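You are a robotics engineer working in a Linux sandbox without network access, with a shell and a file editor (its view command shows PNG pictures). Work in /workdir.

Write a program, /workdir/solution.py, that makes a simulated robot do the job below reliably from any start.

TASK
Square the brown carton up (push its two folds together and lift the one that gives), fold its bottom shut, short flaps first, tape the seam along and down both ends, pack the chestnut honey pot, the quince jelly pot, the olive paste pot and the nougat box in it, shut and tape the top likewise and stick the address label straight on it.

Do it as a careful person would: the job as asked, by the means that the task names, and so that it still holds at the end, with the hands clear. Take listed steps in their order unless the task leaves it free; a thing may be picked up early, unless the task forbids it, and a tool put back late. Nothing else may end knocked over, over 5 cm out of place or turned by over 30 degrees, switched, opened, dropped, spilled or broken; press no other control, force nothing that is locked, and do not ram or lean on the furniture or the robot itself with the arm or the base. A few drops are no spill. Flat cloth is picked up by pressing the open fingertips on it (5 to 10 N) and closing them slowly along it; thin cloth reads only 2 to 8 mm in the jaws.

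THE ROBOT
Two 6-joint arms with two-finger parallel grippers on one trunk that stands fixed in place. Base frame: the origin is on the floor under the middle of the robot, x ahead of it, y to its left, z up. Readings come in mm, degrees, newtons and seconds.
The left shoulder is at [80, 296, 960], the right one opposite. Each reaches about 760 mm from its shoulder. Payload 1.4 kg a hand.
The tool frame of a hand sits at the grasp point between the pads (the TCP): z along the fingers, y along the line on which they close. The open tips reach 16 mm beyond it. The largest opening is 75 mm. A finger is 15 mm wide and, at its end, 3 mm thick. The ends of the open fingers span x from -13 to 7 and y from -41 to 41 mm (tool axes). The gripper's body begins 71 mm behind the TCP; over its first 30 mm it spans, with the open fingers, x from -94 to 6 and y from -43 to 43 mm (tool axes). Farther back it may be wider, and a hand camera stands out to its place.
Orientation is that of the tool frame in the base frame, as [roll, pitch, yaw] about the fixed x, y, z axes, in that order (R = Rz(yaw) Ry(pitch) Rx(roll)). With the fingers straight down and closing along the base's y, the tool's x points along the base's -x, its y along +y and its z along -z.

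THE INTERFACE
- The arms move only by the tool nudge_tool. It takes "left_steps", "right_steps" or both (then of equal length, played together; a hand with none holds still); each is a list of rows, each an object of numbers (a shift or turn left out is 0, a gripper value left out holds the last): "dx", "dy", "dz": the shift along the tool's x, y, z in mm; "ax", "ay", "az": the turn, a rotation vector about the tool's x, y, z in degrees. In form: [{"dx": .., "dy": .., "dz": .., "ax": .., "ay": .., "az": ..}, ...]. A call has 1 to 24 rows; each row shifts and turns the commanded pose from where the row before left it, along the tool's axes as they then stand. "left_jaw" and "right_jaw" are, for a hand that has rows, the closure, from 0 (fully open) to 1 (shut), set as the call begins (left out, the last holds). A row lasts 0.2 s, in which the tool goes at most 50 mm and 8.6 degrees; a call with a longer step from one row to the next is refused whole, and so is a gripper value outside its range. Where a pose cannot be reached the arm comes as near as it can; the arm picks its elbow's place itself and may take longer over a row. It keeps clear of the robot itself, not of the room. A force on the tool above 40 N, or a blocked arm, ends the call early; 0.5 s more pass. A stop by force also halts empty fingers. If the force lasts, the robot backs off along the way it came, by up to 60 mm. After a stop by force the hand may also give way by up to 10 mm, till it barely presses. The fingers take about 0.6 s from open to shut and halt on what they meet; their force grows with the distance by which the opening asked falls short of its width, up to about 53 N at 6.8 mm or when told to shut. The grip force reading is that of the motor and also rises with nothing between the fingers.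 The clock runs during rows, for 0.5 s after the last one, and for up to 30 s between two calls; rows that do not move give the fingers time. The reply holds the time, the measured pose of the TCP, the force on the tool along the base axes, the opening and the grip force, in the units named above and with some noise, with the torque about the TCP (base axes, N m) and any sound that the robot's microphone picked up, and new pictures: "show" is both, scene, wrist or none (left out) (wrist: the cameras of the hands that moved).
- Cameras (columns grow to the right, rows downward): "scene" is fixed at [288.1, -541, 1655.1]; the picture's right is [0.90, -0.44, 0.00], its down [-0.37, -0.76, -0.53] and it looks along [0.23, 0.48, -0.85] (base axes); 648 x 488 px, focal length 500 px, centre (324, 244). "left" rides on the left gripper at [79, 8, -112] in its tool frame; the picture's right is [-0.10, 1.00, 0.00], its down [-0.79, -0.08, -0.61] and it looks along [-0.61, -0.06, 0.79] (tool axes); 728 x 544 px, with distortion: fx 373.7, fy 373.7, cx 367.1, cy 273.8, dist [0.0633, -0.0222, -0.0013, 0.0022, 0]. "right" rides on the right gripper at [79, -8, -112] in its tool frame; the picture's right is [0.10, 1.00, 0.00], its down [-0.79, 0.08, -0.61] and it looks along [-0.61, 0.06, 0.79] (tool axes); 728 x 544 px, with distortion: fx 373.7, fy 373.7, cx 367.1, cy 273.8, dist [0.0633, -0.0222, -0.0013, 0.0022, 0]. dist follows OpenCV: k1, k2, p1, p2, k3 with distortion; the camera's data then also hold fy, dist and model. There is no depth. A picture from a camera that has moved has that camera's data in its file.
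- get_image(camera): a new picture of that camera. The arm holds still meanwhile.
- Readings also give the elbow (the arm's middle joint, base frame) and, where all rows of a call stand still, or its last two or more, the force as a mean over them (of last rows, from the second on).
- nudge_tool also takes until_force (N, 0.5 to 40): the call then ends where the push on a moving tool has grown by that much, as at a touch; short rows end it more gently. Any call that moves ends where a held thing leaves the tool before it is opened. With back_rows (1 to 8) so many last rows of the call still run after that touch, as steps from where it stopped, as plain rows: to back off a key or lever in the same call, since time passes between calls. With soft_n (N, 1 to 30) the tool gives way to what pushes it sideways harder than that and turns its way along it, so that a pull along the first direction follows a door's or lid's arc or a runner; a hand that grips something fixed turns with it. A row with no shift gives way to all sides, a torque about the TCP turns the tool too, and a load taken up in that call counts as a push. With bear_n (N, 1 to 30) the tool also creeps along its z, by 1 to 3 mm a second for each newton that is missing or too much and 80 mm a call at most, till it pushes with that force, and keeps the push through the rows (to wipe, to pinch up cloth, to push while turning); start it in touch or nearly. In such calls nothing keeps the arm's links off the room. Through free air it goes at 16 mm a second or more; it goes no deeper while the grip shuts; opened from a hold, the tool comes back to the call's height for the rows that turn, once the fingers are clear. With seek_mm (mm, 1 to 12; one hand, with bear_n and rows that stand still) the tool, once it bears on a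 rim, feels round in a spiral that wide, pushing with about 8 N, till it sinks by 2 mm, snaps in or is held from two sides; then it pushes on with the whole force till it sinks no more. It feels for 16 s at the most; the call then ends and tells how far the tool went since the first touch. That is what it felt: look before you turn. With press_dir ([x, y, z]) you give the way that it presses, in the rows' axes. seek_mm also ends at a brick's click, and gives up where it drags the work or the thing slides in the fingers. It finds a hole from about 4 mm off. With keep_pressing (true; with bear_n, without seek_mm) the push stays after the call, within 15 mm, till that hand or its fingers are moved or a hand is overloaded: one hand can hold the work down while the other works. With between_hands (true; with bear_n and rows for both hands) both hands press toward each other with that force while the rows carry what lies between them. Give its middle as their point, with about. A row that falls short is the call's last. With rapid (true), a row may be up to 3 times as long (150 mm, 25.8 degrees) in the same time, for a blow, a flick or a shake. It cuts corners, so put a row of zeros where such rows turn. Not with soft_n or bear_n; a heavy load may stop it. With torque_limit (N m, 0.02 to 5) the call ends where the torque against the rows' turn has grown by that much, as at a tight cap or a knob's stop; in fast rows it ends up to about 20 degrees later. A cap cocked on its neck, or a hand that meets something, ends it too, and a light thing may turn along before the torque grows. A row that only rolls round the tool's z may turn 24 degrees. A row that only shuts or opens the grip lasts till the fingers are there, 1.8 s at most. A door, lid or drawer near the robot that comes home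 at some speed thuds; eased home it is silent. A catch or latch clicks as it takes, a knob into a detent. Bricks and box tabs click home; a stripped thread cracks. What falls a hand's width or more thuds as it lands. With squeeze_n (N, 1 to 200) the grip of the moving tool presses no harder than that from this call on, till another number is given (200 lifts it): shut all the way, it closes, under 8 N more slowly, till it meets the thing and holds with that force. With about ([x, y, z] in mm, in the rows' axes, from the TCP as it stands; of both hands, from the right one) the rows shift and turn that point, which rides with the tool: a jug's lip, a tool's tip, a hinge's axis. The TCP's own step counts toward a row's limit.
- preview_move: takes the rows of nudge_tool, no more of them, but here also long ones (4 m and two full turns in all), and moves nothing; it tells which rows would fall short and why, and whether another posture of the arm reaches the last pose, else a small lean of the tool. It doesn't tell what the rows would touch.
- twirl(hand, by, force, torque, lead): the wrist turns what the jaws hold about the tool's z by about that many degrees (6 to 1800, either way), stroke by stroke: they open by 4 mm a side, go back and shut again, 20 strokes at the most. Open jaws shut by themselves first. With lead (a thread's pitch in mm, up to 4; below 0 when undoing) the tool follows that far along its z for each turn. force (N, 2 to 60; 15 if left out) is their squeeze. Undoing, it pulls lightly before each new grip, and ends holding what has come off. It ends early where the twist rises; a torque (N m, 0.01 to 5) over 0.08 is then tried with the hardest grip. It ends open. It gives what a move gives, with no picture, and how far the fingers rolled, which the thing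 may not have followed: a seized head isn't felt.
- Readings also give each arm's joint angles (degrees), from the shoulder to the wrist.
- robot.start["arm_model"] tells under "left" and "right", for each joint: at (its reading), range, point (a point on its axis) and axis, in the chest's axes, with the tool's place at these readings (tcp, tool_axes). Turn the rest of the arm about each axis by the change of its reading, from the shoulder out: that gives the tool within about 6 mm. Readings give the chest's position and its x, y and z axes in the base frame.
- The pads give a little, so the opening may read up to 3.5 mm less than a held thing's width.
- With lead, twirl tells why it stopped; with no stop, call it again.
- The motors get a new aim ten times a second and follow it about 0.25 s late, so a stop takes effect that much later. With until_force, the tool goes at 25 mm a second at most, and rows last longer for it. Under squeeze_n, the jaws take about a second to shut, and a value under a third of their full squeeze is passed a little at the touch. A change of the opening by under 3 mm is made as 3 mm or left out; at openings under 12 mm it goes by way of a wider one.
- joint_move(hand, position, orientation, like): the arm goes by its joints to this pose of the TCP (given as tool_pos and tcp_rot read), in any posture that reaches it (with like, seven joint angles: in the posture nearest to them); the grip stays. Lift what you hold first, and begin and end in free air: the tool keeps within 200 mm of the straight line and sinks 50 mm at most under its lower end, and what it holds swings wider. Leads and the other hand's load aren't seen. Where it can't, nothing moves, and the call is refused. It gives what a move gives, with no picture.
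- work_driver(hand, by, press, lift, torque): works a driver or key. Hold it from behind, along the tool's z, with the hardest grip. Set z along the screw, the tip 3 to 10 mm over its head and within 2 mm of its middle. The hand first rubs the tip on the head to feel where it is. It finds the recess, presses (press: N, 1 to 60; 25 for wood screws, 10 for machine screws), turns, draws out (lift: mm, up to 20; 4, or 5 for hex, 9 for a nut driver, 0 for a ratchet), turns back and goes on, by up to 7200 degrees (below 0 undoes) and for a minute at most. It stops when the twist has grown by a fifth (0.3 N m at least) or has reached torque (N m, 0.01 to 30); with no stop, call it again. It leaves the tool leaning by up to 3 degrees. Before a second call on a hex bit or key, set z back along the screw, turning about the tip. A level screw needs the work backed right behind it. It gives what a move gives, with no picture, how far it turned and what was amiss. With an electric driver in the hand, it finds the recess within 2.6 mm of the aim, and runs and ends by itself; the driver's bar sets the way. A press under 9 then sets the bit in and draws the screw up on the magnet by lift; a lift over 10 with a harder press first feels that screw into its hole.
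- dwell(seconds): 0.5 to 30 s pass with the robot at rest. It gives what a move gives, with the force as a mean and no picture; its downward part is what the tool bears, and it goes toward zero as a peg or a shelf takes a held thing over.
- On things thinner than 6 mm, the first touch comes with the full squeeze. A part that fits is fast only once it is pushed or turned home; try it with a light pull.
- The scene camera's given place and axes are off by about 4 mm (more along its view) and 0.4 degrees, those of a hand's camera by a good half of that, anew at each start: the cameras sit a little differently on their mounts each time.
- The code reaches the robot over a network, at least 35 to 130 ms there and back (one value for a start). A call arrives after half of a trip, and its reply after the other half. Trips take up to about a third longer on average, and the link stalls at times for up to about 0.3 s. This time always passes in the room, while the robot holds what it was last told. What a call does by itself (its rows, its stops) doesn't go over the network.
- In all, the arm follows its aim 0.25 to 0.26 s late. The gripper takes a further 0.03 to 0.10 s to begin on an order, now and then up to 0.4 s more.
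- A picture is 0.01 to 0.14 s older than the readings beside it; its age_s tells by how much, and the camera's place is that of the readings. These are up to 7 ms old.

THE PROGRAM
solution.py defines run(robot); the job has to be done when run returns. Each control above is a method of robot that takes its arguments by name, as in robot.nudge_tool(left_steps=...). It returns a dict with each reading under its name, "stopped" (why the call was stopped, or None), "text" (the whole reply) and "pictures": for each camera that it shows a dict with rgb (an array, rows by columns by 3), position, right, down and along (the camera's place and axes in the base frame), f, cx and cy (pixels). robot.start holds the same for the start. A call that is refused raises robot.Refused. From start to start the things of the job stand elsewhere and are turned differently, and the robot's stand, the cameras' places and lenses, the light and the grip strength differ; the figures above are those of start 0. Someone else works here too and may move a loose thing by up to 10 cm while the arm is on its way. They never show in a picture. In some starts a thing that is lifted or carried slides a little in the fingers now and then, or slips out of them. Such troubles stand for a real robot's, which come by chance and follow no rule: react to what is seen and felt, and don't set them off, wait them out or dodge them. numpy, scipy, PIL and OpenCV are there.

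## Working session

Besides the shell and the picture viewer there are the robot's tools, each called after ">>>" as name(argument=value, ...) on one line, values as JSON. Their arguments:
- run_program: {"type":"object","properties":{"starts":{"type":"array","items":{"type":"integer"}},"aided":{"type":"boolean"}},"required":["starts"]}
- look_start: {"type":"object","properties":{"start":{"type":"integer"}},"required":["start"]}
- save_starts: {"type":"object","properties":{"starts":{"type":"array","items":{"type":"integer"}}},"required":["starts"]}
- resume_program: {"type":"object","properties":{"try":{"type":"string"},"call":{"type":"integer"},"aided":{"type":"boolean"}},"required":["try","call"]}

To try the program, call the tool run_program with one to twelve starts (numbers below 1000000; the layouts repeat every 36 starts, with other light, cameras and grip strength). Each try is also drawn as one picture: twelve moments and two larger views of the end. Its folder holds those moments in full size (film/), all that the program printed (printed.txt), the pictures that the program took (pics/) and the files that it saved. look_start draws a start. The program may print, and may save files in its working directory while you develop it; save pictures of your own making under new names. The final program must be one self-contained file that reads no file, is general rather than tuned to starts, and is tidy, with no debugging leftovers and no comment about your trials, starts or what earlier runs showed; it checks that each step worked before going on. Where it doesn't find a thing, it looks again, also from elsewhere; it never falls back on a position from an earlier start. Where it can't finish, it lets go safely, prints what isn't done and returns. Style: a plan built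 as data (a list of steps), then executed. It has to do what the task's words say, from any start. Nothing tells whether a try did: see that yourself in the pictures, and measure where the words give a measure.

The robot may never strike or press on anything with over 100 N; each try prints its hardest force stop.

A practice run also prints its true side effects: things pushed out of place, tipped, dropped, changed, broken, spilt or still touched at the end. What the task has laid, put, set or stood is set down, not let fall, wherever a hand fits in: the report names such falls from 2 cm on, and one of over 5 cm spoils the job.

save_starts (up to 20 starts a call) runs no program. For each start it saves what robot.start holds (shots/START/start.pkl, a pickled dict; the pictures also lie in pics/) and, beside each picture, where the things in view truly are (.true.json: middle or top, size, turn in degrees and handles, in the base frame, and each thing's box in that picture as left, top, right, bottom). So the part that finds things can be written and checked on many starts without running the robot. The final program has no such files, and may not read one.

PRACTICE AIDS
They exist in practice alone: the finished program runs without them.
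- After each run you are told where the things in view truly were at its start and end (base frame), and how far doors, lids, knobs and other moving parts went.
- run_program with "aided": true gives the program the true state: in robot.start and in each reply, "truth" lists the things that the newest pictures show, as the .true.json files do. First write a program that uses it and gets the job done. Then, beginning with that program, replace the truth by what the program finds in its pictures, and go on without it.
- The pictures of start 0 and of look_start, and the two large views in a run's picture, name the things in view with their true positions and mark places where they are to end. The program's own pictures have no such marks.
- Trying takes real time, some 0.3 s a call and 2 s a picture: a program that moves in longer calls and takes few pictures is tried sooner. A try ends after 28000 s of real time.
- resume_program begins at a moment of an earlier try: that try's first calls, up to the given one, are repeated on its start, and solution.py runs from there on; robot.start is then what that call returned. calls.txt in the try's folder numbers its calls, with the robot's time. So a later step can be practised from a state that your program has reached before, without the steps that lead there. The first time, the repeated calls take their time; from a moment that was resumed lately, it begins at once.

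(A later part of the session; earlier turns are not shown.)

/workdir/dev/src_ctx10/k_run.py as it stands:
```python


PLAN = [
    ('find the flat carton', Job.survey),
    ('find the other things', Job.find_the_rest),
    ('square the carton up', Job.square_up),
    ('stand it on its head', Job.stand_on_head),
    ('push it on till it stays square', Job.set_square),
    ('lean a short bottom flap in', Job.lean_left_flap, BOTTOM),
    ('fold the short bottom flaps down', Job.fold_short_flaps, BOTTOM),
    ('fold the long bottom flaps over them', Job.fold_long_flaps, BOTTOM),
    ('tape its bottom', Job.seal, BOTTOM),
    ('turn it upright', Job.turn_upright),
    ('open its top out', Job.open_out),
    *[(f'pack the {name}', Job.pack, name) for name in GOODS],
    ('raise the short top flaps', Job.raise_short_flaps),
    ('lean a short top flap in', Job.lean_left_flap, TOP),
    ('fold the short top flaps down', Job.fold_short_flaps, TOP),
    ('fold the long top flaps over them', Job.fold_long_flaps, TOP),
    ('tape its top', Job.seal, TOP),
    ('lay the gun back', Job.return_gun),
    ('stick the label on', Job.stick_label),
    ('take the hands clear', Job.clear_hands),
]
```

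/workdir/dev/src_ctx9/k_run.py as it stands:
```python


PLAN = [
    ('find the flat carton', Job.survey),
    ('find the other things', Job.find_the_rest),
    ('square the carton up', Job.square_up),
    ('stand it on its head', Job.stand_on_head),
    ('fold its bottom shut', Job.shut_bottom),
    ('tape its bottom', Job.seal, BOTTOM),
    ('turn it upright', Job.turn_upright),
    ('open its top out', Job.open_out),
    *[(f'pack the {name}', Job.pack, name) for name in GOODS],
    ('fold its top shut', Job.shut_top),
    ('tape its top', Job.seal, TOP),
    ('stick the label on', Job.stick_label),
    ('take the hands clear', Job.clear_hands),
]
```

>>> run_program(starts=[3,13,26], aided=true)

```text
start 3: the program ran to its end; ended at 436 s after 254 calls; force stops 0; side effects: none; picture: runs/083_start3/film.png
truly, at the start (base frame, mm): brown carton middle [395.0, -130.0, 722.0], turned -90.0 degrees; chestnut honey pot middle [265.0, 113.0, 753.0], turned 59.0 degrees; brown carton inside top [350.0, -130.0, 803.0], turned -90.0 degrees; quince jelly pot middle [318.0, 222.0, 753.0], turned 138.0 degrees; olive paste pot middle [236.0, 199.0, 753.0], turned -99.0 degrees; nougat box middle [408.0, 201.0, 755.0], turned 21.0 degrees; address label middle [510.0, 90.0, 795.0], turned -90.0 degrees; brown carton left bottom flap middle [308.0, -100.0, 728.0], turned to 0.0 degrees (shut 90.0, open 0.0); brown carton front bottom flap middle [304.0, -130.0, 722.0], turned to 0.0 degrees (shut 90.0, open 0.0); brown carton left wall middle [395.0, -100.0, 728.0], turned to 2.0 degrees (shut 90.0, open 0.0); brown carton back bottom flap middle [304.0, -290.0, 731.0], turned to 0.0 degrees (shut 90.0, open 0.0); brown carton left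 top flap middle [482.0, -100.0, 728.0], turned to 0.0 degrees (shut 90.0, open 0.0); brown carton front top flap middle [486.0, -130.0, 722.0], turned to 0.0 degrees (shut 90.0, open 0.0); brown carton back wall middle [395.0, -290.0, 731.0], turned to 178.0 degrees (shut 90.0, open 0.0); label feeder middle [536.0, 90.0, 757.0], turned -90.0 degrees; brown carton back top flap middle [486.0, -290.0, 731.0], turned to 0.0 degrees (shut 90.0, open 0.0)
truly, at the end (base frame, mm): chestnut honey pot middle [265.0, 113.0, 753.0], turned 59.0 degrees; quince jelly pot middle [318.0, 222.0, 753.0], turned 138.0 degrees; olive paste pot middle [236.0, 199.0, 753.0], turned -99.0 degrees; nougat box middle [408.0, 201.0, 755.0], turned 21.0 degrees; address label middle [510.0, 90.0, 795.0], turned -90.0 degrees; brown carton back bottom flap middle [373.0, -222.0, 771.0], turned to -17.3 degrees (shut 90.0, open 0.0); brown carton right bottom flap middle [365.0, -253.0, 739.0], turned to 0.9 degrees (shut 90.0, open 0.0); red tape gun middle [419.0, -516.0, 749.0], turned 10.0 degrees; brown carton right wall middle [449.0, -278.0, 738.0], turned to 12.0 degrees (shut 90.0, open 0.0); brown carton back wall middle [458.0, -247.0, 759.0], turned to 168.0 degrees (shut 90.0, open 0.0); brown carton right top flap middle [533.0, -303.0, 739.0], turned to 0.8 degrees (shut 90.0, open 0.0); brown carton back top flap middle [546.0, -273.0, 760.0], turned to -0.8 degrees (shut 90.0, open 0.0)
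truly, parts that move: brown carton left bottom flap turns from 90 (shut) to 0 (open) degrees: 0 at the start, 0 to 0.1 on the way, 0.1 at the end; brown carton front bottom flap turns from 90 (shut) to 0 (open) degrees: 0 at the start, -3.8 to 0.7 on the way, 0.7 at the end; brown carton left wall turns from 90 (shut) to 0 (open) degrees: 2 at the start, 2 to 56.9 on the way, 12 at the end; brown carton back bottom flap turns from 90 (shut) to 0 (open) degrees: 0 at the start, -58.8 to 0 on the way, -17.3 at the end; brown carton left top flap turns from 90 (shut) to 0 (open) degrees: 0 at the start, -1.2 to 0 on the way, -1 at the end; brown carton front top flap turns from 90 (shut) to 0 (open) degrees: 0 at the start, 0 to 3.4 on the way, 1.1 at the end; brown carton back wall turns from 90 (shut) to 0 (open) degrees: 178 at the start, 123.1 to 178 on the way, 168 at the end; brown carton back top flap turns from 90 (shut) to 0 (open) degrees: 0 at the start, -3.2 to 0 on the way, -0.8 at the end
3 square the carton up: Stopped('stopped in row 8 (right hand): the held thing left the tool; the commanded pose is now the measured one') @attempt/square_up/lead_finger/glide/_p/play 469s cpu19

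start 13: the program ran to its end; ended at 988 s after 572 calls; force stops 0; side effects: none; picture: runs/083_start13/film.png
truly, at the start (base frame, mm): brown carton middle [400.0, -224.0, 722.0], turned -101.0 degrees; chestnut honey pot middle [366.0, -6.0, 753.0], turned -16.0 degrees; brown carton inside top [356.0, -215.0, 803.0], turned -101.0 degrees; quince jelly pot middle [385.0, 82.0, 753.0], turned 166.0 degrees; olive paste pot middle [391.0, 177.0, 753.0], turned -12.0 degrees; nougat box middle [553.0, 198.0, 755.0], turned -94.0 degrees; address label middle [573.0, 63.0, 795.0], turned -117.0 degrees; brown carton left bottom flap middle [320.0, -177.0, 728.0], turned to 0.0 degrees (shut 90.0, open 0.0); brown carton front bottom flap middle [310.0, -206.0, 722.0], turned to 0.0 degrees (shut 90.0, open 0.0); brown carton left wall middle [405.0, -194.0, 728.0], turned to 2.0 degrees (shut 90.0, open 0.0); label feeder middle [596.0, 51.0, 757.0], turned -117.0 degrees; brown carton back bottom flap middle [279.0, -363.0, 731.0], turned to 0.0 degrees (shut 90.0, open 0.0); brown carton left top flap middle [491.0, -211.0, 728.0], turned to 0.0 degrees (shut 90.0, open 0.0); brown carton front top flap middle [489.0, -241.0, 722.0], turned to 0.0 degrees (shut 90.0, open 0.0); brown carton right bottom flap middle [277.0, -393.0, 725.0], turned to -0.0 degrees (shut 90.0, open 0.0); brown carton back wall middle [369.0, -381.0, 731.0], turned to 178.0 degrees (shut 90.0, open 0.0)
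truly, at the end (base frame, mm): brown carton middle [305.0, -100.0, 772.0], turned 123.0 degrees; chestnut honey pot middle [430.0, -108.0, 760.0], turned -139.0 degrees; nougat box middle [553.0, 198.0, 755.0], turned -94.0 degrees; address label middle [573.0, 63.0, 795.0], turned -117.0 degrees; brown carton front top flap middle [306.0, -100.0, 864.0], turned to 1.1 degrees (shut 90.0, open 0.0); brown carton left top flap middle [444.0, -161.0, 857.0], turned to -22.2 degrees (shut 90.0, open 0.0); brown carton left wall middle [435.0, -148.0, 772.0], turned to 90.0 degrees (shut 90.0, open 0.0); red tape gun middle [442.0, -583.0, 749.0], turned 33.0 degrees; brown carton right top flap middle [304.0, 51.0, 857.0], turned to -21.9 degrees (shut 90.0, open 0.0); brown carton left bottom flap middle [413.0, -114.0, 725.0], turned to 89.8 degrees (shut 90.0, open 0.0); brown carton back top flap middle [442.0, -10.0, 864.0], turned to 0.1 degrees (shut 90.0, open 0.0)
truly, parts that move: brown carton left bottom flap turns from 90 (shut) to 0 (open) degrees: 0 at the start, -0.2 to 100.5 on the way, 89.8 at the end; brown carton front bottom flap turns from 90 (shut) to 0 (open) degrees: 0 at the start, -0.7 to 90.3 on the way, 90.1 at the end; brown carton left wall turns from 90 (shut) to 0 (open) degrees: 2 at the start, 2 to 132.8 on the way, 90 at the end; brown carton back bottom flap turns from 90 (shut) to 0 (open) degrees: 0 at the start, -60.4 to 90.3 on the way, 90.1 at the end; brown carton left top flap turns from 90 (shut) to 0 (open) degrees: 0 at the start, -28 to 0.3 on the way, -22.2 at the end; brown carton front top flap turns from 90 (shut) to 0 (open) degrees: 0 at the start, -0.6 to 14.5 on the way, 1.1 at the end; brown carton right bottom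 flap turns from 90 (shut) to 0 (open) degrees: -0 at the start, -15.9 to 110.7 on the way, 89.8 at the end; brown carton back wall turns from 90 (shut) to 0 (open) degrees: 178 at the start, 47.2 to 178 on the way, 90 at the end
15 pack the nougat box: NoRoom('the left hand has no room at [563. 191. 846.]') @attempt/pack/first_possible/set_aside/carry/reach_for/_c/choose 1237s cpu49

start 26: the program ran to its end; ended at 1535 s after 863 calls; force stops 0; side effects: none; picture: runs/083_start26/film.png
truly, at the start (base frame, mm): brown carton middle [487.0, -55.0, 722.0], turned -75.0 degrees; chestnut honey pot middle [416.0, 159.0, 753.0], turned 26.0 degrees; brown carton inside top [444.0, -66.0, 803.0], turned -75.0 degrees; quince jelly pot middle [368.0, 299.0, 753.0], turned 137.0 degrees; olive paste pot middle [546.0, 292.0, 753.0], turned -21.0 degrees; nougat box middle [523.0, 172.0, 755.0], turned 145.0 degrees; address label middle [641.0, 181.0, 795.0], turned -104.0 degrees; brown carton left bottom flap middle [394.0, -49.0, 728.0], turned to 0.0 degrees (shut 90.0, open 0.0); brown carton front bottom flap middle [399.0, -79.0, 722.0], turned to 0.0 degrees (shut 90.0, open 0.0); brown carton left wall middle [479.0, -25.0, 728.0], turned to 2.0 degrees (shut 90.0, open 0.0); brown carton back bottom flap middle [441.0, -233.0, 731.0], turned to 0.0 degrees (shut 90.0, open 0.0); brown carton left top flap middle [563.0, -2.0, 728.0], turned to 0.0 degrees (shut 90.0, open 0.0); brown carton back wall middle [529.0, -209.0, 731.0], turned to 178.0 degrees (shut 90.0, open 0.0); brown carton front top flap middle [575.0, -30.0, 722.0], turned to 0.0 degrees (shut 90.0, open 0.0); brown carton back top flap middle [617.0, -184.0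, 731.0], turned to 0.0 degrees (shut 90.0, open 0.0)
truly, at the end (base frame, mm): brown carton middle [351.0, -154.0, 772.0], turned 120.0 degrees; address label middle [450.0, -96.0, 825.0], turned -153.0 degrees; brown carton front top flap middle [386.0, -134.0, 823.0], turned to 90.2 degrees (shut 90.0, open 0.0); brown carton left top flap middle [457.0, -174.0, 819.0], turned to 90.0 degrees (shut 90.0, open 0.0); brown carton left wall middle [478.0, -209.0, 772.0], turned to 89.9 degrees (shut 90.0, open 0.0); brown carton back top flap middle [457.0, -92.0, 823.0], turned to 90.3 degrees (shut 90.0, open 0.0); brown carton front bottom flap middle [386.0, -134.0, 722.0], turned to 90.0 degrees (shut 90.0, open 0.0); brown carton right top flap middle [385.0, -52.0, 819.0], turned to 90.0 degrees (shut 90.0, open 0.0); red tape gun middle [541.0, -486.0, 749.0], turned 14.0 degrees
truly, parts that move: brown carton left bottom flap turns from 90 (shut) to 0 (open) degrees: 0 at the start, -0.5 to 100.6 on the way, 89.7 at the end; brown carton front bottom flap turns from 90 (shut) to 0 (open) degrees: 0 at the start, -1.4 to 90.3 on the way, 90 at the end; brown carton left wall turns from 90 (shut) to 0 (open) degrees: 2 at the start, 2 to 130.9 on the way, 89.9 at the end; brown carton back bottom flap turns from 90 (shut) to 0 (open) degrees: 0 at the start, -34 to 90.3 on the way, 90 at the end; brown carton left top flap turns from 90 (shut) to 0 (open) degrees: 0 at the start, -27.9 to 97.6 on the way, 90 at the end; brown carton back wall turns from 90 (shut) to 0 (open) degrees: 178 at the start, 49.1 to 178 on the way, 90.1 at the end; brown carton front top flap turns from 90 (shut) to 0 (open) degrees: 0 at the start, -1.6 to 90.3 on the way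, 90.2 at the end; brown carton back top flap turns from 90 (shut) to 0 (open) degrees: 0 at the start, -6.9 to 90.3 on the way, 90.3 at the end
done 2062s cpu74
```

View /workdir/runs/083_start26/film.png

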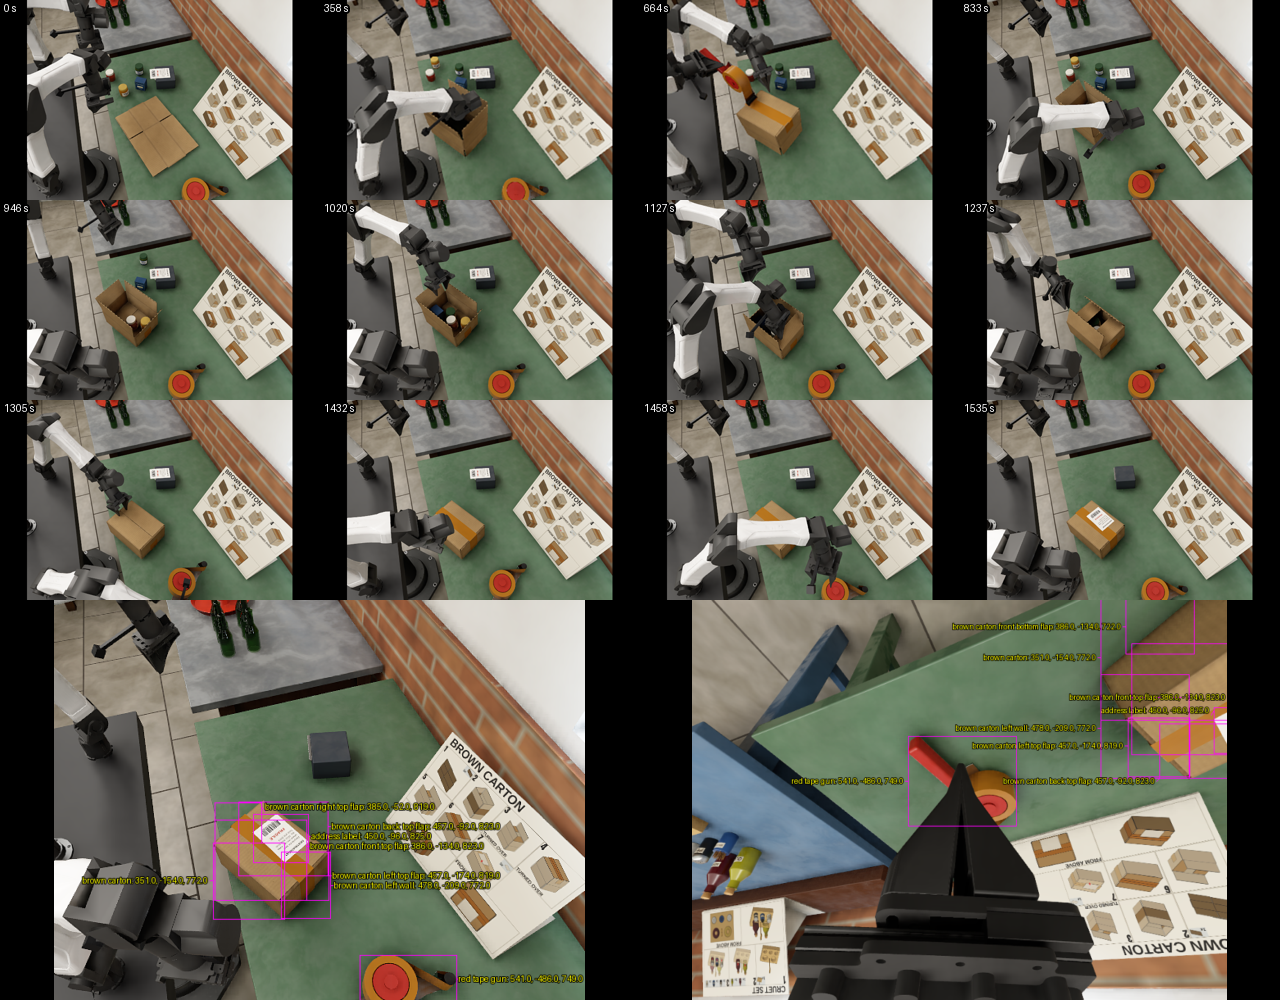

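```bash
cd /workdir && grep -v '^left\|^right\|^slide\| tip \|r p\[\|l p\[\|^   off\|^gone\|^==\|pot \[.*\] \[\|box \[.*\] \[' runs/083_start26/log.txt | cut -c1-135 | sed -n '/^>> 3/,$p' | grep -v '\[end\]' | head -120
```

```text
>> 3 square the carton up 175s
   [pinned] #131 bB-13 fB-0 lB0 rB0 C[509,-74,722] y-120 t0 lw2 bT0 fT1
   [raised] #144 bB-9 fB-1 lB0 rB2 C[514,-74,722] y-120 t0 bT0 fT1 rT0
   #154 fit [510.5 -78.  -29.9] o57 B[  0   0 -11   2] T[0 0 1 0] q1.00/115
>> 4 stand it on its head 283s
   grasp [ 0.3 -0.3  0.7  0.2 -0.1 -0.1] 2.8
   #172 fit [ 442.5 -142.4 -142.6] o68 B[ 1  0 -9  2] T[-1  0  0  0] q0.95/88
>> 5 push it on till it stays square 331s
   grasp [-2.3  0.2 -0.4  0.   0.3  0.2] 2.8
   [past] #184 bB-10 lB-0 rB1 C[479,-52,855] y98 t92 lw131 bT1 fT1 rT0
   #192 fit [ 416.9 -122.8 -145.4] o88 B[ 0  1 -9  2] T[0 0 1 0] q0.88/113
>> 6 lean a short bottom flap in 393s
   grasp [-0.2 -1.   0.3 -0.3  0.1  0.1] 2.8
   #209 fit [ 427.7 -113.5 -143.2] o86 B[ 0  1 -9 30] T[-1  0  1  0] q0.94/101
>> 7 fold the short bottom flaps down 430s
   grasp [-0.5  0.5 -0.7  0.2  0.1  0.6] 2.8
   #224 fit [ 421.4 -127.4 -145.8] o87 B[ 1 30 -9 28] T[ 0 -1  1  0] q0.93/92
   [locked] #225 bB-10 fB0 lB31 rB28 C[491,-77,851] y125 t90 lw87 bT1 lT-1
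   #241 fit [ 422.5 -126.4 -145.8] o88 B[  1  30 -10 101] T[ 0 -1  0  0] q0.99/114
   [shortL] #242 bB-10 fB0 lB28 rB109 C[492,-77,852] y124 t90 bT1 fT1 rT0
   [shorts] #254 bB-10 fB-0 lB99 rB90 C[484,-62,851] y123 t90 lw92 bT0 rT0
   grasp [-0.3  0.5  0.   0.3  0.2 -0.3] 2.8
   #272 fit [ 411.9 -110.1 -145.2] o91 B[ 36  84 -11  85] T[-1 -1  1  0] q0.92/196
>> 8 fold the long bottom flaps over them 571s
   grasp [-0.  -0.8 -0.4 -0.  -0.   0.2] 2.8
   #289 fit [ 408.5 -114.1 -146.7] o90 B[32 84 39 85] T[-1 -1  1  0] q0.98/174
   [long] #290 bB37 fB32 lB86 rB86 C[477,-66,851] y123 t90 lw90 fT0 rT0
   #309 fit [ 408.8 -107.9 -142. ] o89 B[48 84 49 85] T[-1  0  0  0] q0.99/119
>> 9 tape its bottom 656s
   grasp [ 0.1  0.7 -0.8  0.5 -0.2 -0. ] 22.0
   grasp [ 0.8 -0.8  1.3 -0.6  0.   0.3] 21.7
   [gun] #334 bB53 lB89 C[476,-55,851] y128 t90 lw88 !red tape gun[507,-461,793] y49 t3 bT0 lT-1
   [held] #340 bB90 fB90 lB90 rB90 C[477,-54,851] y128 t90 bT0 rT0
  #387 heard: snap
17 1
   #404 fit [ 411.2 -107.4 -141.4] o88 B[90 90 90 90] T[-1 -1  1  0] q0.89/141
>> 10 turn it upright 932s
   #424 fit [ 394.8 -143.2 -140.6] o88 B[90 90 90 90] T[-1 -1  1  0] q0.97/106
   #443 fit [ 413.9  -47.2 -152.3] o88 B[90 90 90 90] T[-1 -1  1  0] q0.94/101
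>> 11 open its top out 1012s
   grasp [-0.9 -0.4  1.1 -0.4  0.1 -0.2] 2.8
   grasp [ 0.2 -1.7 -0.4  0.2  0.1  0.2] 2.8
   #469 fit [ 410.1  -49.5 -149.2] o88 B[89 90 90 90] T[ -1 -22   1 -22] q0.92/93
>> 12 pack the chestnut honey pot 1080s
   grasp [-2.  -1.6 -2.4 -0.5  0.4 -0.4] 50.8
   [lifted] #482 rB90 C[341,-87,772] y120 t90 !chestnut hon[414,396,816] y4 t1 bT1 fT1 lT-22 rT-22
off [-3.2  1.7 -4.1  0.8  0.5 -0.2]
   [down] #490 bB90 fB90 lB90 rB90 C[341,-87,772] y120 t90 !chestnut hon[472,-97,761] y-134 t1 lw88 bT1 fT1 lT-22
>> 13 pack the quince jelly pot 1116s
   grasp [ 1.7  0.2  1.8 -0.3  0.1  0.5] 51.4
   [lifted] #504 bB90 rB90 C[343,-87,772] y121 t90 !quince jelly[366,300,820] y137 t0 bT-2 fT1 lT-22 rT-22
off [ 1.6 -2.4  0.3 -0.6 -0.3 -0. ]
   [down] #512 bB90 lB90 rB90 C[343,-87,772] y121 t90 !quince jelly[414,-72,761] y118 t1 lw88 bT-2 fT1 lT-22 rT-22
>> 14 pack the olive paste pot 1152s
   grasp [-0.5 -0.3  1.1 -0.   0.2 -0.3] 0.0
RETRY the olive paste pot is not in the fingers
   grasp [-1.2 -1.7  1.2 -0.3 -0.3 -0.3] 51.4
   [lifted] #547 rB90 C[343,-87,772] y121 t90 lw88 !olive paste [588,369,818] y-26 t1 bT-2 fT1 lT-22 rT-22
off [ 3.  -5.7 -3.1 -1.1 -0.8 -0. ]
   [down] #555 bB90 lB90 rB90 C[343,-87,772] y121 t90 lw88 !olive paste [414,-12,764] y146 t2 bT-2 fT1 lT-22 rT-22
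>> 15 pack the nougat box 1223s
   grasp [-0.  -0.3 -0.2 -0.2  0.4 -0. ] 39.2
   [lifted] #569 bB90 lB90 rB90 C[343,-87,772] y121 t90 lw88 !nougat box[522,174,822] y145 t0 bT-2 fT1 rT-22
off [-2.7  2.2 -1.4  0.6  0.6 -0.2]
   [down] #577 bB90 lB90 rB90 C[343,-87,772] y121 t90 lw88 !nougat box[354,10,762] y118 t0 bT-2 fT1 lT-22 rT-22
>> 16 raise the short top flaps 1262s
 WHY right reach 811 of 4000 per pt [ 811  923 1019 1070 1088 1050 1077 1077]
  clear per pt [811 810 798 757   0 792 792 792]
  gaps [37.2  9.3  9.2  9.2 -1.2  9.2  9.2  9.2] z [  6.5  46.5 -88.3] [ 24.3  19.3 -95.1] [(-1, 'other', [4, 6, 7]), (6, 'work', 10, '
   grasp [-0.5 -0.1  0.9 -0.1 -0.1 -0.1] 2.8
   grasp [-1.5 -1.8 -0.2 -0.2 -0.1 -0. ] 2.8
   #605 fit [ 420.9 -118.8 -150.8] o88 B[88 90 90 90] T[-1 -7  0 -6] q0.92/105
>> 17 lean a short top flap in 1335s
   grasp [-0.4 -0.4 -1.1  0.   0.2 -0.2] 2.8
   #622 fit [ 417.6 -119.8 -149. ] o88 B[87 90 90 90] T[ 0 -7 -1 30] q0.95/134
>> 18 fold the short top flaps down 1370s
   grasp [-2.3 -0.6 -1.  -0.3  0.4  0.1] 2.8
   #636 fit [ 419.4 -119.5 -148.7] o88 B[87 90 90 90] T[ 0 30 -1 28] q0.89/86
   [locked] #637 bB90 fB90 lB90 rB90 C[351,-158,772] y122 t90 !chestnut hon[482,-165,760] y-133 t0 lw88 bT-2 fT-0 lT30 rT28
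   #653 fit [ 418.9 -118.3 -148.2] o88 B[86 90 90 90] T[  0  30  -1 101] q0.91/123
   [shortL] #654 bB90 fB90 lB90 rB90 C[351,-158,772] y121 t90 bT-2 fT-0 lT27 rT104
   [shorts] #666 fB90 lB90 rB90 C[350,-157,772] y121 t90 lw88 bT-1 fT-0 lT98 rT98
 WHY left reach 775 of 4000 per pt [1934 1983 1967 1901 1786 1562 1243  775 1660]
  clear per pt [775 775 775 775 775 775 133   0 775]
  gaps [33.4  5.6  5.6  5.6  5.6  5.6  5.6 -0.1  5.6] z [ 44.  -73.5 -51.6] [ 74.5 -54.5 -38.4] [(0, 'work', 8, 'pt', 7, 'ball', 50), (
   grasp [-0.5  0.6 -1.5  0.2  0.1 -0.2] 2.8
   #684 fit [ 419.5 -118.5 -149.1] o88 B[86 90 90 90] T[-2 86 32 85] q0.92/176
>> 19 fold the long top flaps over them 1532s
 WHY left reach 1200 of 4000 per pt [1804 1901 1891 1836 1764 1639 1477 1200 1687]
  clear per pt [1200 1200 1200 1200 1200 1087    0    0 1198]
  gaps [31.4  9.2  9.2  9.2  9.2  6.7 -1.  -0.9  9.2] z [ 48.9 -79.4 -36.3] [ 27.  -92.4 -27. ] [(-1, 'work', 10, 'pt', 6, 'ball', 49),
 WHY left reach 1305 of 4000 per pt [1772 1879 1860 1802 1705 1564 1305 1703]
  clear per pt [1200 1200 1200 1200 1200   41   46 1200]
  gaps [32.   9.2  9.2  9.2  9.2  3.1  4.   9.2] z [ 49.4 -80.5 -32.8] [ 31.3 -91.4 -25.9] [(3, 'work', 10, 'pt', 5, 'ball', 49), (9, '
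   grasp [ 0.4  1.1 -2.6  0.9  0.4  0.4] 2.8
   #701 fit [ 420.  -117.1 -149.7] o90 B[86 90 90 89] T[30 86 27 85] q0.93/171
   [long] #702 bB90 lB90 rB90 C[350,-154,772] y120 t90 !chestnut hon[485,-167,760] y-136 t0 lw90 !olive paste [422,-81,760] y144 t1 bT2
   #720 fit [ 418.9 -117.5 -149.7] o90 B[85 90 90 89] T[49 86 52 85] q0.97/133
>> 20 tape its top 1619s
   grasp [ 0.1  1.6 -0.6  0.5 -0.2  0.2] 21.7
   [gun] #732 bB90 lB90 C[350,-154,772] y120 t90 lw90 !red tape gun[512,-459,793] y47 t2 bT52 fT52 lT87
   [held] #738 bB90 lB90 C[350,-154,772] y120 t90 lw90 bT90 fT90 lT90 rT90
  #783 heard: snap, rip
  #784 heard: snap, rip, snap, rip, snap, rip
  #785 heard: snap
21 5
   #802 fit [ 421.4 -116.3 -149.6] o90 B[85 89 90 89] T[90 90 90 90] q0.86/133
>> 21 lay the gun back 1906s
   grasp [ 0.4  1.4  1.2  0.4 -0.1 -0.1] 22.0
>> 22 stick the label on 1930s
label [14.2 25.  20.3] 10.79111460838053 -30.49789520813614
label [13.9 25.8 20.7] 12.114619442433032 -27.526045938669487
   grasp [-0.4  0.7 -0.1  0.1  0.2  0.1] 0.3
>> 23 take the hands clear 2059s
```

```bash
cd /workdir && sed -n '/^>> 3/,$p' runs/083_start3/log.txt | grep -v '^left\|^right\|r p\[' | cut -c1-125 | head -32;  sed -n '/^>> 3/,/^>> 4/p' runs/083_start26/log.txt | grep 'l tip' | tail -6;  sed -n '/^>> 3/,/^>> 4/p' runs/083_start13/log.txt | grep 'r tip\|pinned\|raised'
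```

```text
>> 3 square the carton up 144s
    l tip [-139.7 -124.     6.8] miss [-0.8  3.3  2.7] F [-3.7  7.5  1.6]
    l tip [-135.9 -122.2    1. ] miss [0.3 1.4 0.6] F [-4.7  7.4  5.3]
    l tip [-126.4 -120.3    2.7] miss [-2.7 -0.5  0.8] F [-7.5  2.6  0.7]
    l tip [-121.4 -118.2   24.9] miss [ -6.9  -2.5 -10.1] F [-4.9 -0.8 -5.3]
    l tip [-115.6 -116.7   40.3] miss [-8.6 -4.  -9. ] F [-4.6  0.6 -5.8]
    l tip [-105.2 -115.5   57.9] miss [-10.   -5.3  -9. ] F [-3.9 -2.9 -6.5]
    l tip [ -87.3 -116.8   75.5] miss [-13.9  -4.  -10.8] F [-1.7 -3.5 -1.1]
    l tip [-140.6 -126.    44.9] miss [-3.9  5.3  4.7] F [ 2.9 -5.  -1.4]
   [pinned] #108 bB-22 fB-0 lB0 rB1 C[492,-120,722] y-103 t0 lw2 bT-1 fT1 lT-1
       l p[ 342.4 -176.   728.4] lag[-21.4   7.9 -35.4] [-0.1  9.3 -0.4] F[-4.9  0.3 23.8] w0.0 q[ 70  78  46  39 120 -34]
    r tip [ -88.6 -279.7    8.5] miss [-4.6 -0.9  1.1] F [-0.1 -0.2  2.3]
    r tip [ -89.8 -272.9    4. ] miss [-3.4 -1.7 -2.4] F [ 0.6 -2.4  5.7]
    r tip [ -91.5 -264.2    6.7] miss [-1.8 -6.4 -5.1] F [  0.6 -10.    1.6]
  STOP#113 stopped in row 4 (right hand): the held thing left the tool; the commanded pose is now the measured one
RETRY stopped in row 4 (right hand): the held thing left the tool; the commanded pose is now the measured one
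slide [ 489.7 -114.2  -11.3] [ 461.6 -118.2  -11.4] 35
slide [ 433.9 -123.6   -8.1] [ 466.6 -119.7  -12.7] 34
    l tip [-130.5 -122.1   14.9] miss [-9.8  1.3 -5.3] F [-3.9  7.1  1.2]
    l tip [-131.1 -122.1    3.4] miss [-4.2  1.2 -1.9] F [-3.3  2.   4.9]
    l tip [-118.1 -117.5   11.9] miss [-10.7  -3.3  -8.3] F [-4.7  6.5  1. ]
    l tip [-112.  -118.5   30.3] miss [-16.   -2.3 -15.5] F [-1.4 -0.4 -2.6]
    l tip [-109.4 -119.5   48.5] miss [-14.5  -1.3 -17.3] F [-0.6 -1.1 -5.2]
    l tip [-108.  -119.5   61.6] miss [ -7.   -1.3 -12.8] F [-1.2 -0.9 -4.7]
    l tip [ -93.  -119.    75.6] miss [ -7.9  -1.9 -10.9] F [-7.2  6.4 -4.3]
    l tip [-147.1 -122.5   35.8] miss [ 2.8  1.6 13.7] F [ 3.8 -7.1 -2. ]
  #180 left hand out of reach, approached as far as the arm can: row 2 (row 2: the arm would meet the other arm; short by 10.
RETRY an arm has fallen short
slide [ 452.7 -111.8  -12.5] [ 452.7 -111.8  -12.5] 20
    l tip [-156.7 -120.7    3.6] miss [16.4 -0.2  5.9] F [-12.2   3.9   4.1]
    l tip [-148.  -116.1    0.1] miss [12.7 -4.7  1.4] F [-18.    6.4  13.3]
    l tip [-121.1 -110.     1.6] miss [ -7.7 -10.8   1.9] F [-13.8   7.1   3.5]
    l tip [-128.9 -120.     3.8] miss [-0.1 -1.  -0.1] F [-8.5  1.5  2.4]
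    l tip [-125.8 -119.4   22.1] miss [-2.4 -1.6 -7.2] F [-5.4 -0.4 -5.4]
    l tip [-122.3 -118.3   35.6] miss [-1.8 -2.7 -4.2] F [-9.3 -0.9 -3.8]
    l tip [-118.5 -117.8   47.7] miss [ 3.5 -3.2  1.3] F [-9.9 -0.5 -4.1]
    l tip [ -99.9 -118.1   65.7] miss [-1.2 -2.9 -0.9] F [-8.3  0.5 -1.5]
    l tip [-139.2 -126.4   46.1] miss [-5.2  5.4  3.6] F [ 2.4 -0.9 -2.5]
   [pinned] #145 bB-28 fB-0 lB0 rB0 lw2 bT-0 fT0 rT0
    r tip [ -90.9 -280.    10.9] miss [-1.7 -0.5 -1. ] F [ 0.5 -3.1  3.9]
    r tip [ -92.2 -274.1    8.4] miss [-0.4 -0.4 -6.5] F [ 1.6 -6.7  9.3]
    r tip [ -91.5 -263.4    8.6] miss [-1.  -7.2 -6.7] F [-0.8 -9.8  6.3]
    r tip [ -94.6 -254.1   24. ] miss [  2.1 -15.6  -5.4] F [ 2.  -6.2 -2.9]
    r tip [ -92.8 -249.1   50. ] miss [  0.3 -15.3  -4.3] F [ 0.2 -5.2 -2.9]
    r tip [ -92.6 -233.8   86.4] miss [  0.  -15.6  -5.7] F [ 3.4 -5.6 -1. ]
    r tip [ -94.5 -208.9  117. ] miss [  1.9 -15.7  -4.6] F [ 3.1 -5.8 -1.4]
    r tip [ -92.7 -180.1  133.8] miss [  0.1 -12.3   2.4] F [ 1.9 -4.7  0.8]
    r tip [ -90.8 -146.7  147.4] miss [-1.8 -8.5  3.1] F [ 3.1 -3.8 -0.4]
    r tip [ -91.4 -106.2  155.1] miss [-1.3 -9.4 -0.7] F [ 3.7 -2.7 -0.8]
    r tip [-94.1 -55.  150.1] miss [  1.5 -13.2  -3.1] F [-2.8 -2.9  1.3]
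   [raised] #158 bB-12 fB1 lB0 rB-16 lw102 bT-0 fT0 rT0
```

```bash
cd /workdir; wc src/*.py; cat src/e_job.py src/k_run.py
```

```text
   310   1695  11619 src/a_geom.py
   239   1625  13123 src/b_vision.py
   409   2486  21358 src/c_rig.py
   156   1006   7717 src/d_carton.py
   130    904   6484 src/d_things.py
   266   1567  13102 src/e_job.py
   242   1642  14281 src/f_square.py
   238   1563  13480 src/g_flaps.py
   102    745   6126 src/h_goods.py
   125    696   6317 src/i_tape.py
    69    423   3725 src/j_label.py
    25    137   1121 src/k_run.py
  2311  14489 118453 total


# ---------------------------------------------------------------- the job

def HOOK(*a): pass


SEAM = spin(2, 122.0) @ X
FAR = np.cross(SEAM, Z)

# The gun's roller along the seam and above it, the gun's lean, and its push ahead and down in N.
STROKE = {
    'up': [(-55, -45, -15, 0, 0), (-30, -47, -40, 0, 0), (-25, -47, -40, 0, 0), (-18, -47, -40, 0, 0),
           (-12, -47, -40, 2, 0), *[(-12, up, -40, 4, 0) for up in (-46, -33, -21, -9)], (-12, -4, -40, 1, 0)],
    'along': [(-14, 14, -35, 0, 0), (-2, 16, -15, 0, 0), (0, 12, 0, 0, 2),
              *[(along, 12, 0, 0, 6) for along in (3, 15, 30, 45, 60, 75, 90, 105)]],
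    'on': [(105 + 2 * lean - lean // 60 * 5, 12, lean, 0, 6) for lean in range(10, 61, 10)],
    'down': [(224, 12, 62, 0, 2), (243, 14, 70, 0, 0), (243, -2, 70, 0, 0), (239, -3, 70, -2, 0),
             *[(239, up, 70, -4, 0) for up in (-5, -17, -31, -45)],
             *[(239, -45, lean, -3, 0) for lean in (55, 45, 35, 28)], (270, -37, 35, 0, 0)]}


BENCH, PACKING = vec(420, -120), vec(380, -55)
ATTEMPTS = 3
RAISED, HOOKING = -24.0, 30.0
FIXED = ('feeder', 'label', 'leaflet', 'gun')


def squared(carton):
    """How the flat carton will lie once it has been pushed open and has sprung back."""
    return carton.changed(opened=58).folded(BOTTOM, {BACK: RAISED})


def seam_of(carton):
    """The frame at the right end of the seam on top: x along the seam, z up."""
    along = carton.outward(carton.wall_toward(SEAM))
    return pose(carton.frame[:3, 3], axes(Z, along)) @ pose((-LENGTH / 2 - CARD, 0, HINGE[FRONT] + CARD / 2))


def first_possible(action, choices):
    for choice in choices[:-1]:
        try:
            return action(choice)
        except NoRoom:
            pass
    return action(choices[-1])


class Job:
    def __init__(self, robot):
        self.rig = Rig(robot)
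        self.carton = self.gun = self.gun_home = self.label = None
        self.loose, self.troubled = list(GOODS), False

    def attempt(self, step, *arguments):
        """Does a step; where it goes wrong, lets go and begins it anew."""
        for left in reversed(range(ATTEMPTS)):
            self.troubled = left < ATTEMPTS - 1
            try:
                return step(self, *arguments)
            except Trouble as trouble:
                print('RETRY', trouble)
                self.stand_back()
                if not left:
                    raise

    def stand_back(self):
        """Sets down what the hands carry, lets go and takes them out of the way."""
        for action in (self.put_back, self.release, self.rig.park):
            for hand in (RIGHT, LEFT):
                with suppress(Trouble, self.rig.robot.Refused):
                    action(hand)

    def put_back(self, hand):
        rig, arm = self.rig, self.rig[hand]
        if len(arm.load) and arm.width > 1.2:
            rig.travel(hand, shifted(arm.taken_at, 70 * Z), step=25, twist=6)
            rig.move({hand: arm.taken_at}, step=6)
        arm.load = NO_LOAD

    def release(self, hand):
        arm = self.rig[hand]
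        if not len(arm.load) and self.rig.clearance(hand, arm.q) < 5:
            self.let_go(hand, min(arm.width + 12, 75), 45)

    # ---- finding things

    def keep(self, carton):
        self.carton = carton
        self.rig.things['carton'] = carton.boxes()

    def survey(self):
        """Finds the flat carton and, from pictures of it, how far the joints are off their readings."""
        rig = self.rig
        rig.things['unknown'] = [block((170, 1000), (-800, 600), (TABLE, TABLE + 85)),
                                 block((640, 1000), (-600, 200), (TABLE, 1050))]
        for hand in HANDS:
            rig.synchronise(hand)
        views = [rig.picture(hand) for hand in HANDS]
        for hand in HANDS:
            rig.park(hand)
        views.append(rig.picture('scene'))
        spot = spot_flat_carton(views)
        for y in (-150, -350, 50):
            if spot is None:
                views += filter(None, [rig.look(RIGHT if y < 0 else LEFT, vec(430, y, TABLE), X * 0.3 - Z, 420)])
                spot = spot_flat_carton(views)
        if spot is None:
            raise Trouble('the flat carton is not to be seen')
        middle = Carton(spot).frame[:3, 3]
        for hand in HANDS:
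            views += rig.tour(hand, middle, 8)
            rig.park(hand)
        spread = np.r_[ARM_SPREAD, ARM_SPREAD, SCENE_SPREAD]
        for _ in range(2):
            fit = Fit(flat_shape, spot, (30, 30, 6), views, 48, sway=rig.camera_pose, extra_spread=spread)
            for view in views:
                view.frame = rig.camera_pose(view, fit.extra)
            spot = right_way_round(fit.values, views)
            if norm(spot - fit.values) < 1:
                break
        if fit.quality < 0.5:
            raise Trouble('what was taken for the flat carton does not have its shape')
        for hand, errors in zip(HANDS, fit.extra[:-6].reshape(2, -1)):
            rig[hand].calibrate(errors)
        rig.scene_error = fit.extra[-6:]
        self.keep(Carton(spot))
        self.views, self.fit = views[2:], fit

    def search(self, name, spot):
        """Looks over the table from more and more places till spot(views) finds a thing."""
        for x, y in [(x, y) for x in (150, 350) for y in (250, 0, -250, -500)] + [(None, None)]:
            found = spot(self.views)
            if found is not None:
                return found
            if x is not None:
                self.views += filter(None, [self.rig.look(LEFT if y >= 0 else RIGHT, vec(self.front + x, y, TABLE),
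                                                          vec(x / 500, 0, -1), 400)])
        raise Trouble(f'the {name} is not to be seen')

    def find_the_rest(self):
        """Finds the table's edges and what else stands on it."""
        rig, views = self.rig, self.views
        self.front = -table_edge(views, -X, np.arange(-450, -90, 4.0), np.arange(-700, 300, 15.0))
        middle = vec(self.front + 170, self.carton.spot[1] + 290, TABLE + 30)
        looks = {LEFT: [(vec(-30, 40, 0), -Z), (vec(40, -60, 0), vec(1, -.3, -1)), (vec(70, 40, 0), vec(.6, -.6, -1))],
                 RIGHT: [(vec(20, -60, 0), vec(.4, 1, -1)), (vec(280, -390, 50), vec(1, 0, -.6))]}
        self.views = views[:1]
        for hand in HANDS:
            self.views += filter(None, [rig.look(hand, middle + by, sight, 380) for by, sight in looks[hand]])
            if hand == LEFT:
                rig.park(hand)
        self.side = table_edge(views + self.views, Y, np.arange(250, 650, 4.0), self.front + np.arange(20, 600, 15.0))
        rig.things['leaflet'] = self.search('leaflet', lambda seen: spot_leaflet(seen + views[1::3], self.front))
        self.keep_label(self.search('label', spot_label))
        for name in GOODS:
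            rig.things[name] = [self.search(name, lambda seen: self.spot(name, seen, middle, 330))]
        del rig.things['unknown'][1]
        self.find_gun()
        del rig.things['unknown']
        self.bench, self.packing = self.stand_near(BENCH, (570, 440)), self.stand_near(PACKING, (490, 490))
        print('table', self.front, self.side, 'bench', self.bench, self.packing)

    def screens(self, *skip):
        return [box.corners() for name, boxes in self.rig.things.items() if name not in skip for box in boxes]

    def room_around(self, outlines, wanted):
        """A cost for outlines (..., n, 3) that leave less than the wanted room to things that are to stay."""
        return sum(np.maximum(room - apart(outlines, box.corners()), 0)
                   for name, room in zip(FIXED, wanted) for box in self.rig.things[name][:3])

    def stand_near(self, wish, reaches):
        """The nearest place where the carton has room to be worked on."""
        moves, far = table_moves(np.r_[wish, 0], 120, 5)
        outline = place(pose(np.r_[wish, 0], axes(Z, SEAM)), CORNERS * (LENGTH / 2 + CARD, WIDTH / 2 + CARD, 0))
        outlines = outline + moves[:, None, :3, 3]
        overhang = np.maximum(self.front - 25 - outlines[..., 0].min(1), 0)
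        stretch = sum(np.maximum(norm(wish + moves[:, :2, 3] - shoulder_axis(hand)[:2]) - reach, 0)
                      for hand, reach in zip(HANDS, reaches))
        return wish + moves[np.argmin(far + stretch + 3 * (self.room_around(outlines, (25, 25, 80, 25)) + overhang)), :2, 3]

    def measure(self, views, guess, shear, flaps):
        """Fits the carton to pictures; shear and flaps tell how far its angles may be off the guess."""
        def carton(values):
            return guess.changed(spot=values[:3], opened=values[3], flaps=values[4:].reshape(2, 4))
        spread = np.r_[12, 12, 4, shear, np.broadcast_to(flaps, (2, 4)).ravel()]
        fit = Fit(lambda values: {'card': carton(values).parts()}, np.r_[guess.spot, guess.opened, guess.flaps.ravel()],
                  spread, views, 16, {'card': self.screens('carton', 'leaflet')})
        return fit.quality * (fit.matched > 30), carton(fit.values), fit

    def find_carton(self, hands, shear=1.0, flaps=1.5, reach=110.0):
        """Looks at the carton, from more places if need be, and keeps where it is found."""
        rig, views = self.rig, [self.rig.picture('scene')]
        for attempt in range(4):
            middle = self.carton.frame[:3, 3]
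            for hand in hands:
                sight = unit((middle - shoulder_axis(hand)) * (1, 1, 0)) @ spin(2, (0, 45, -45, 0)[attempt])
                views += filter(None, [rig.look(hand, middle, 0.7 * sight - Z, 400 + 40 * attempt, firm=0.5)])
            moves, far = table_moves(middle, reach, 10, range(-20, 21, 5))
            found = []
            for opened in self.carton.opened + np.array([-1, 0, 1] if shear > 4 else [0]) * shear:
                guess = self.carton.changed(opened=opened)
                score = match(views, [('card', guess.rim(), 1)], moves) - far / 4000
                found.append(self.measure(views, guess.moved(moves[score.argmax()]), shear, flaps))
            quality, carton, self.fit = max(found, key=lambda one: one[0])
            self.views = views
            if quality > 0.7:
                return self.keep(carton)
        raise Trouble('the carton is not to be seen as it should be')

    # ---- hands at work

    def pick(self, hand, states, offers, width=0.0, skip=(), other=None):
        """The best of the ways on offer, while the carton goes through its states."""
        work = in_turn([state.boxes() for state in states])
        self.k = self.rig.choose(hand, *offers, ('carton', *skip), width, work, other=other)
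        way = offers[0][self.k]
        print(hand, self.rig.chosen, way[1, :3, 3], way[1, :3, 2] * 100, way[-1, :3, 2] * 100)
        return way

    def follow(self, ways, widths, outcome, force=5.0):
        """Takes hands to the beginnings of their ways and along them together, pushing ahead with their fingertips."""
        rig = self.rig
        for hand, way in ways.items():
            rig.travel(hand, way[0], jaws={hand: widths[hand]}, margin=15)
            rig.guide(hand, TIP)
        count = len(way)
        for k in [0, *range(count), count - 1]:
            ahead = {hand: unit(place(way[k], TIP) - place(way[k - 1], TIP)) * (k > 1) for hand, way in ways.items()}
            off = rig.glide({hand: way[k] for hand, way in ways.items()}, {hand: force * ahead[hand] for hand in ways}, 7, 4)
            print('   off', k, *[o[:3] for o in off.values()], *[rig[hand].force for hand in ways])
        self.keep(outcome)

    def grasp(self, hand, before, frame, width, squeeze):
        """Takes the open fingers to a frame from one before it, and shuts them."""
        rig = self.rig
        rig.travel(hand, before, jaws={hand: width}, margin=15)
        rig.guide(hand, 0 * Z)
        for target in (nudged(before, share * change_between(before, frame)) for share in (0.15, 0.3, 0.8, 1)):
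            off = rig.glide({hand: target}, step=10)
        rig.grip(hand, 0, hold=6, squeeze_n=squeeze)
        print('   grasp', off[hand], rig[hand].width)
        rig[hand].taken_at = frame
        return rig[hand].width

    def let_go(self, hand, width=20.0, back=55.0):
        self.rig.grip(hand, width, hold=4)
        self.rig.back_off(hand, back)

    def press(self, hand, frames, force):
        """Leads the fingertips through frames and presses them down at the last."""
        self.rig.guide(hand, TIP)
        for frame in frames:
            self.rig.glide({hand: frame})
        self.rig.glide({hand: frames[-1]}, {hand: -force * Z})

    def lift_off(self, hand, height=45.0):
        rig, frame = self.rig, self.rig[hand].led
        rig.glide({hand: frame})
        rig.glide({hand: shifted(frame, height * Z)}, step=9)

    def leaning(self, count, spread=0.8):
        """Rotations of a hand that points more or less down, and how far each leans."""
        random = self.rig.random
        pointing = unit(random.normal(0, 1, (count, 3)) * (1, 1, 0) * random.uniform(0, spread, (count, 1)) - Z)
        return axes(pointing, random.normal(0, 1, (count, 3))), np.degrees(np.arccos(-pointing[:, 2]))


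PLAN = [
    ('find the flat carton', Job.survey),
    ('find the other things', Job.find_the_rest),
    ('lay the carton out', Job.lay_out),
    ('square the carton up', Job.square_up),
    ('stand it on its head', Job.stand_on_head),
    ('push it on till it stays square', Job.set_square),
    ('lean a short bottom flap in', Job.lean_left_flap, BOTTOM),
    ('fold the short bottom flaps down', Job.fold_short_flaps, BOTTOM),
    ('fold the long bottom flaps over them', Job.fold_long_flaps, BOTTOM),
    ('tape its bottom', Job.seal, BOTTOM),
    ('turn it upright', Job.turn_upright),
    ('open its top out', Job.open_out),
    *[(f'pack the {name}', Job.pack, name) for name in GOODS],
    ('raise the short top flaps', Job.raise_short_flaps),
    ('lean a short top flap in', Job.lean_left_flap, TOP),
    ('fold the short top flaps down', Job.fold_short_flaps, TOP),
    ('fold the long top flaps over them', Job.fold_long_flaps, TOP),
    ('tape its top', Job.seal, TOP),
    ('lay the gun back', Job.return_gun),
    ('stick the label on', Job.stick_label),
    ('take the hands clear', Job.clear_hands),
]
```

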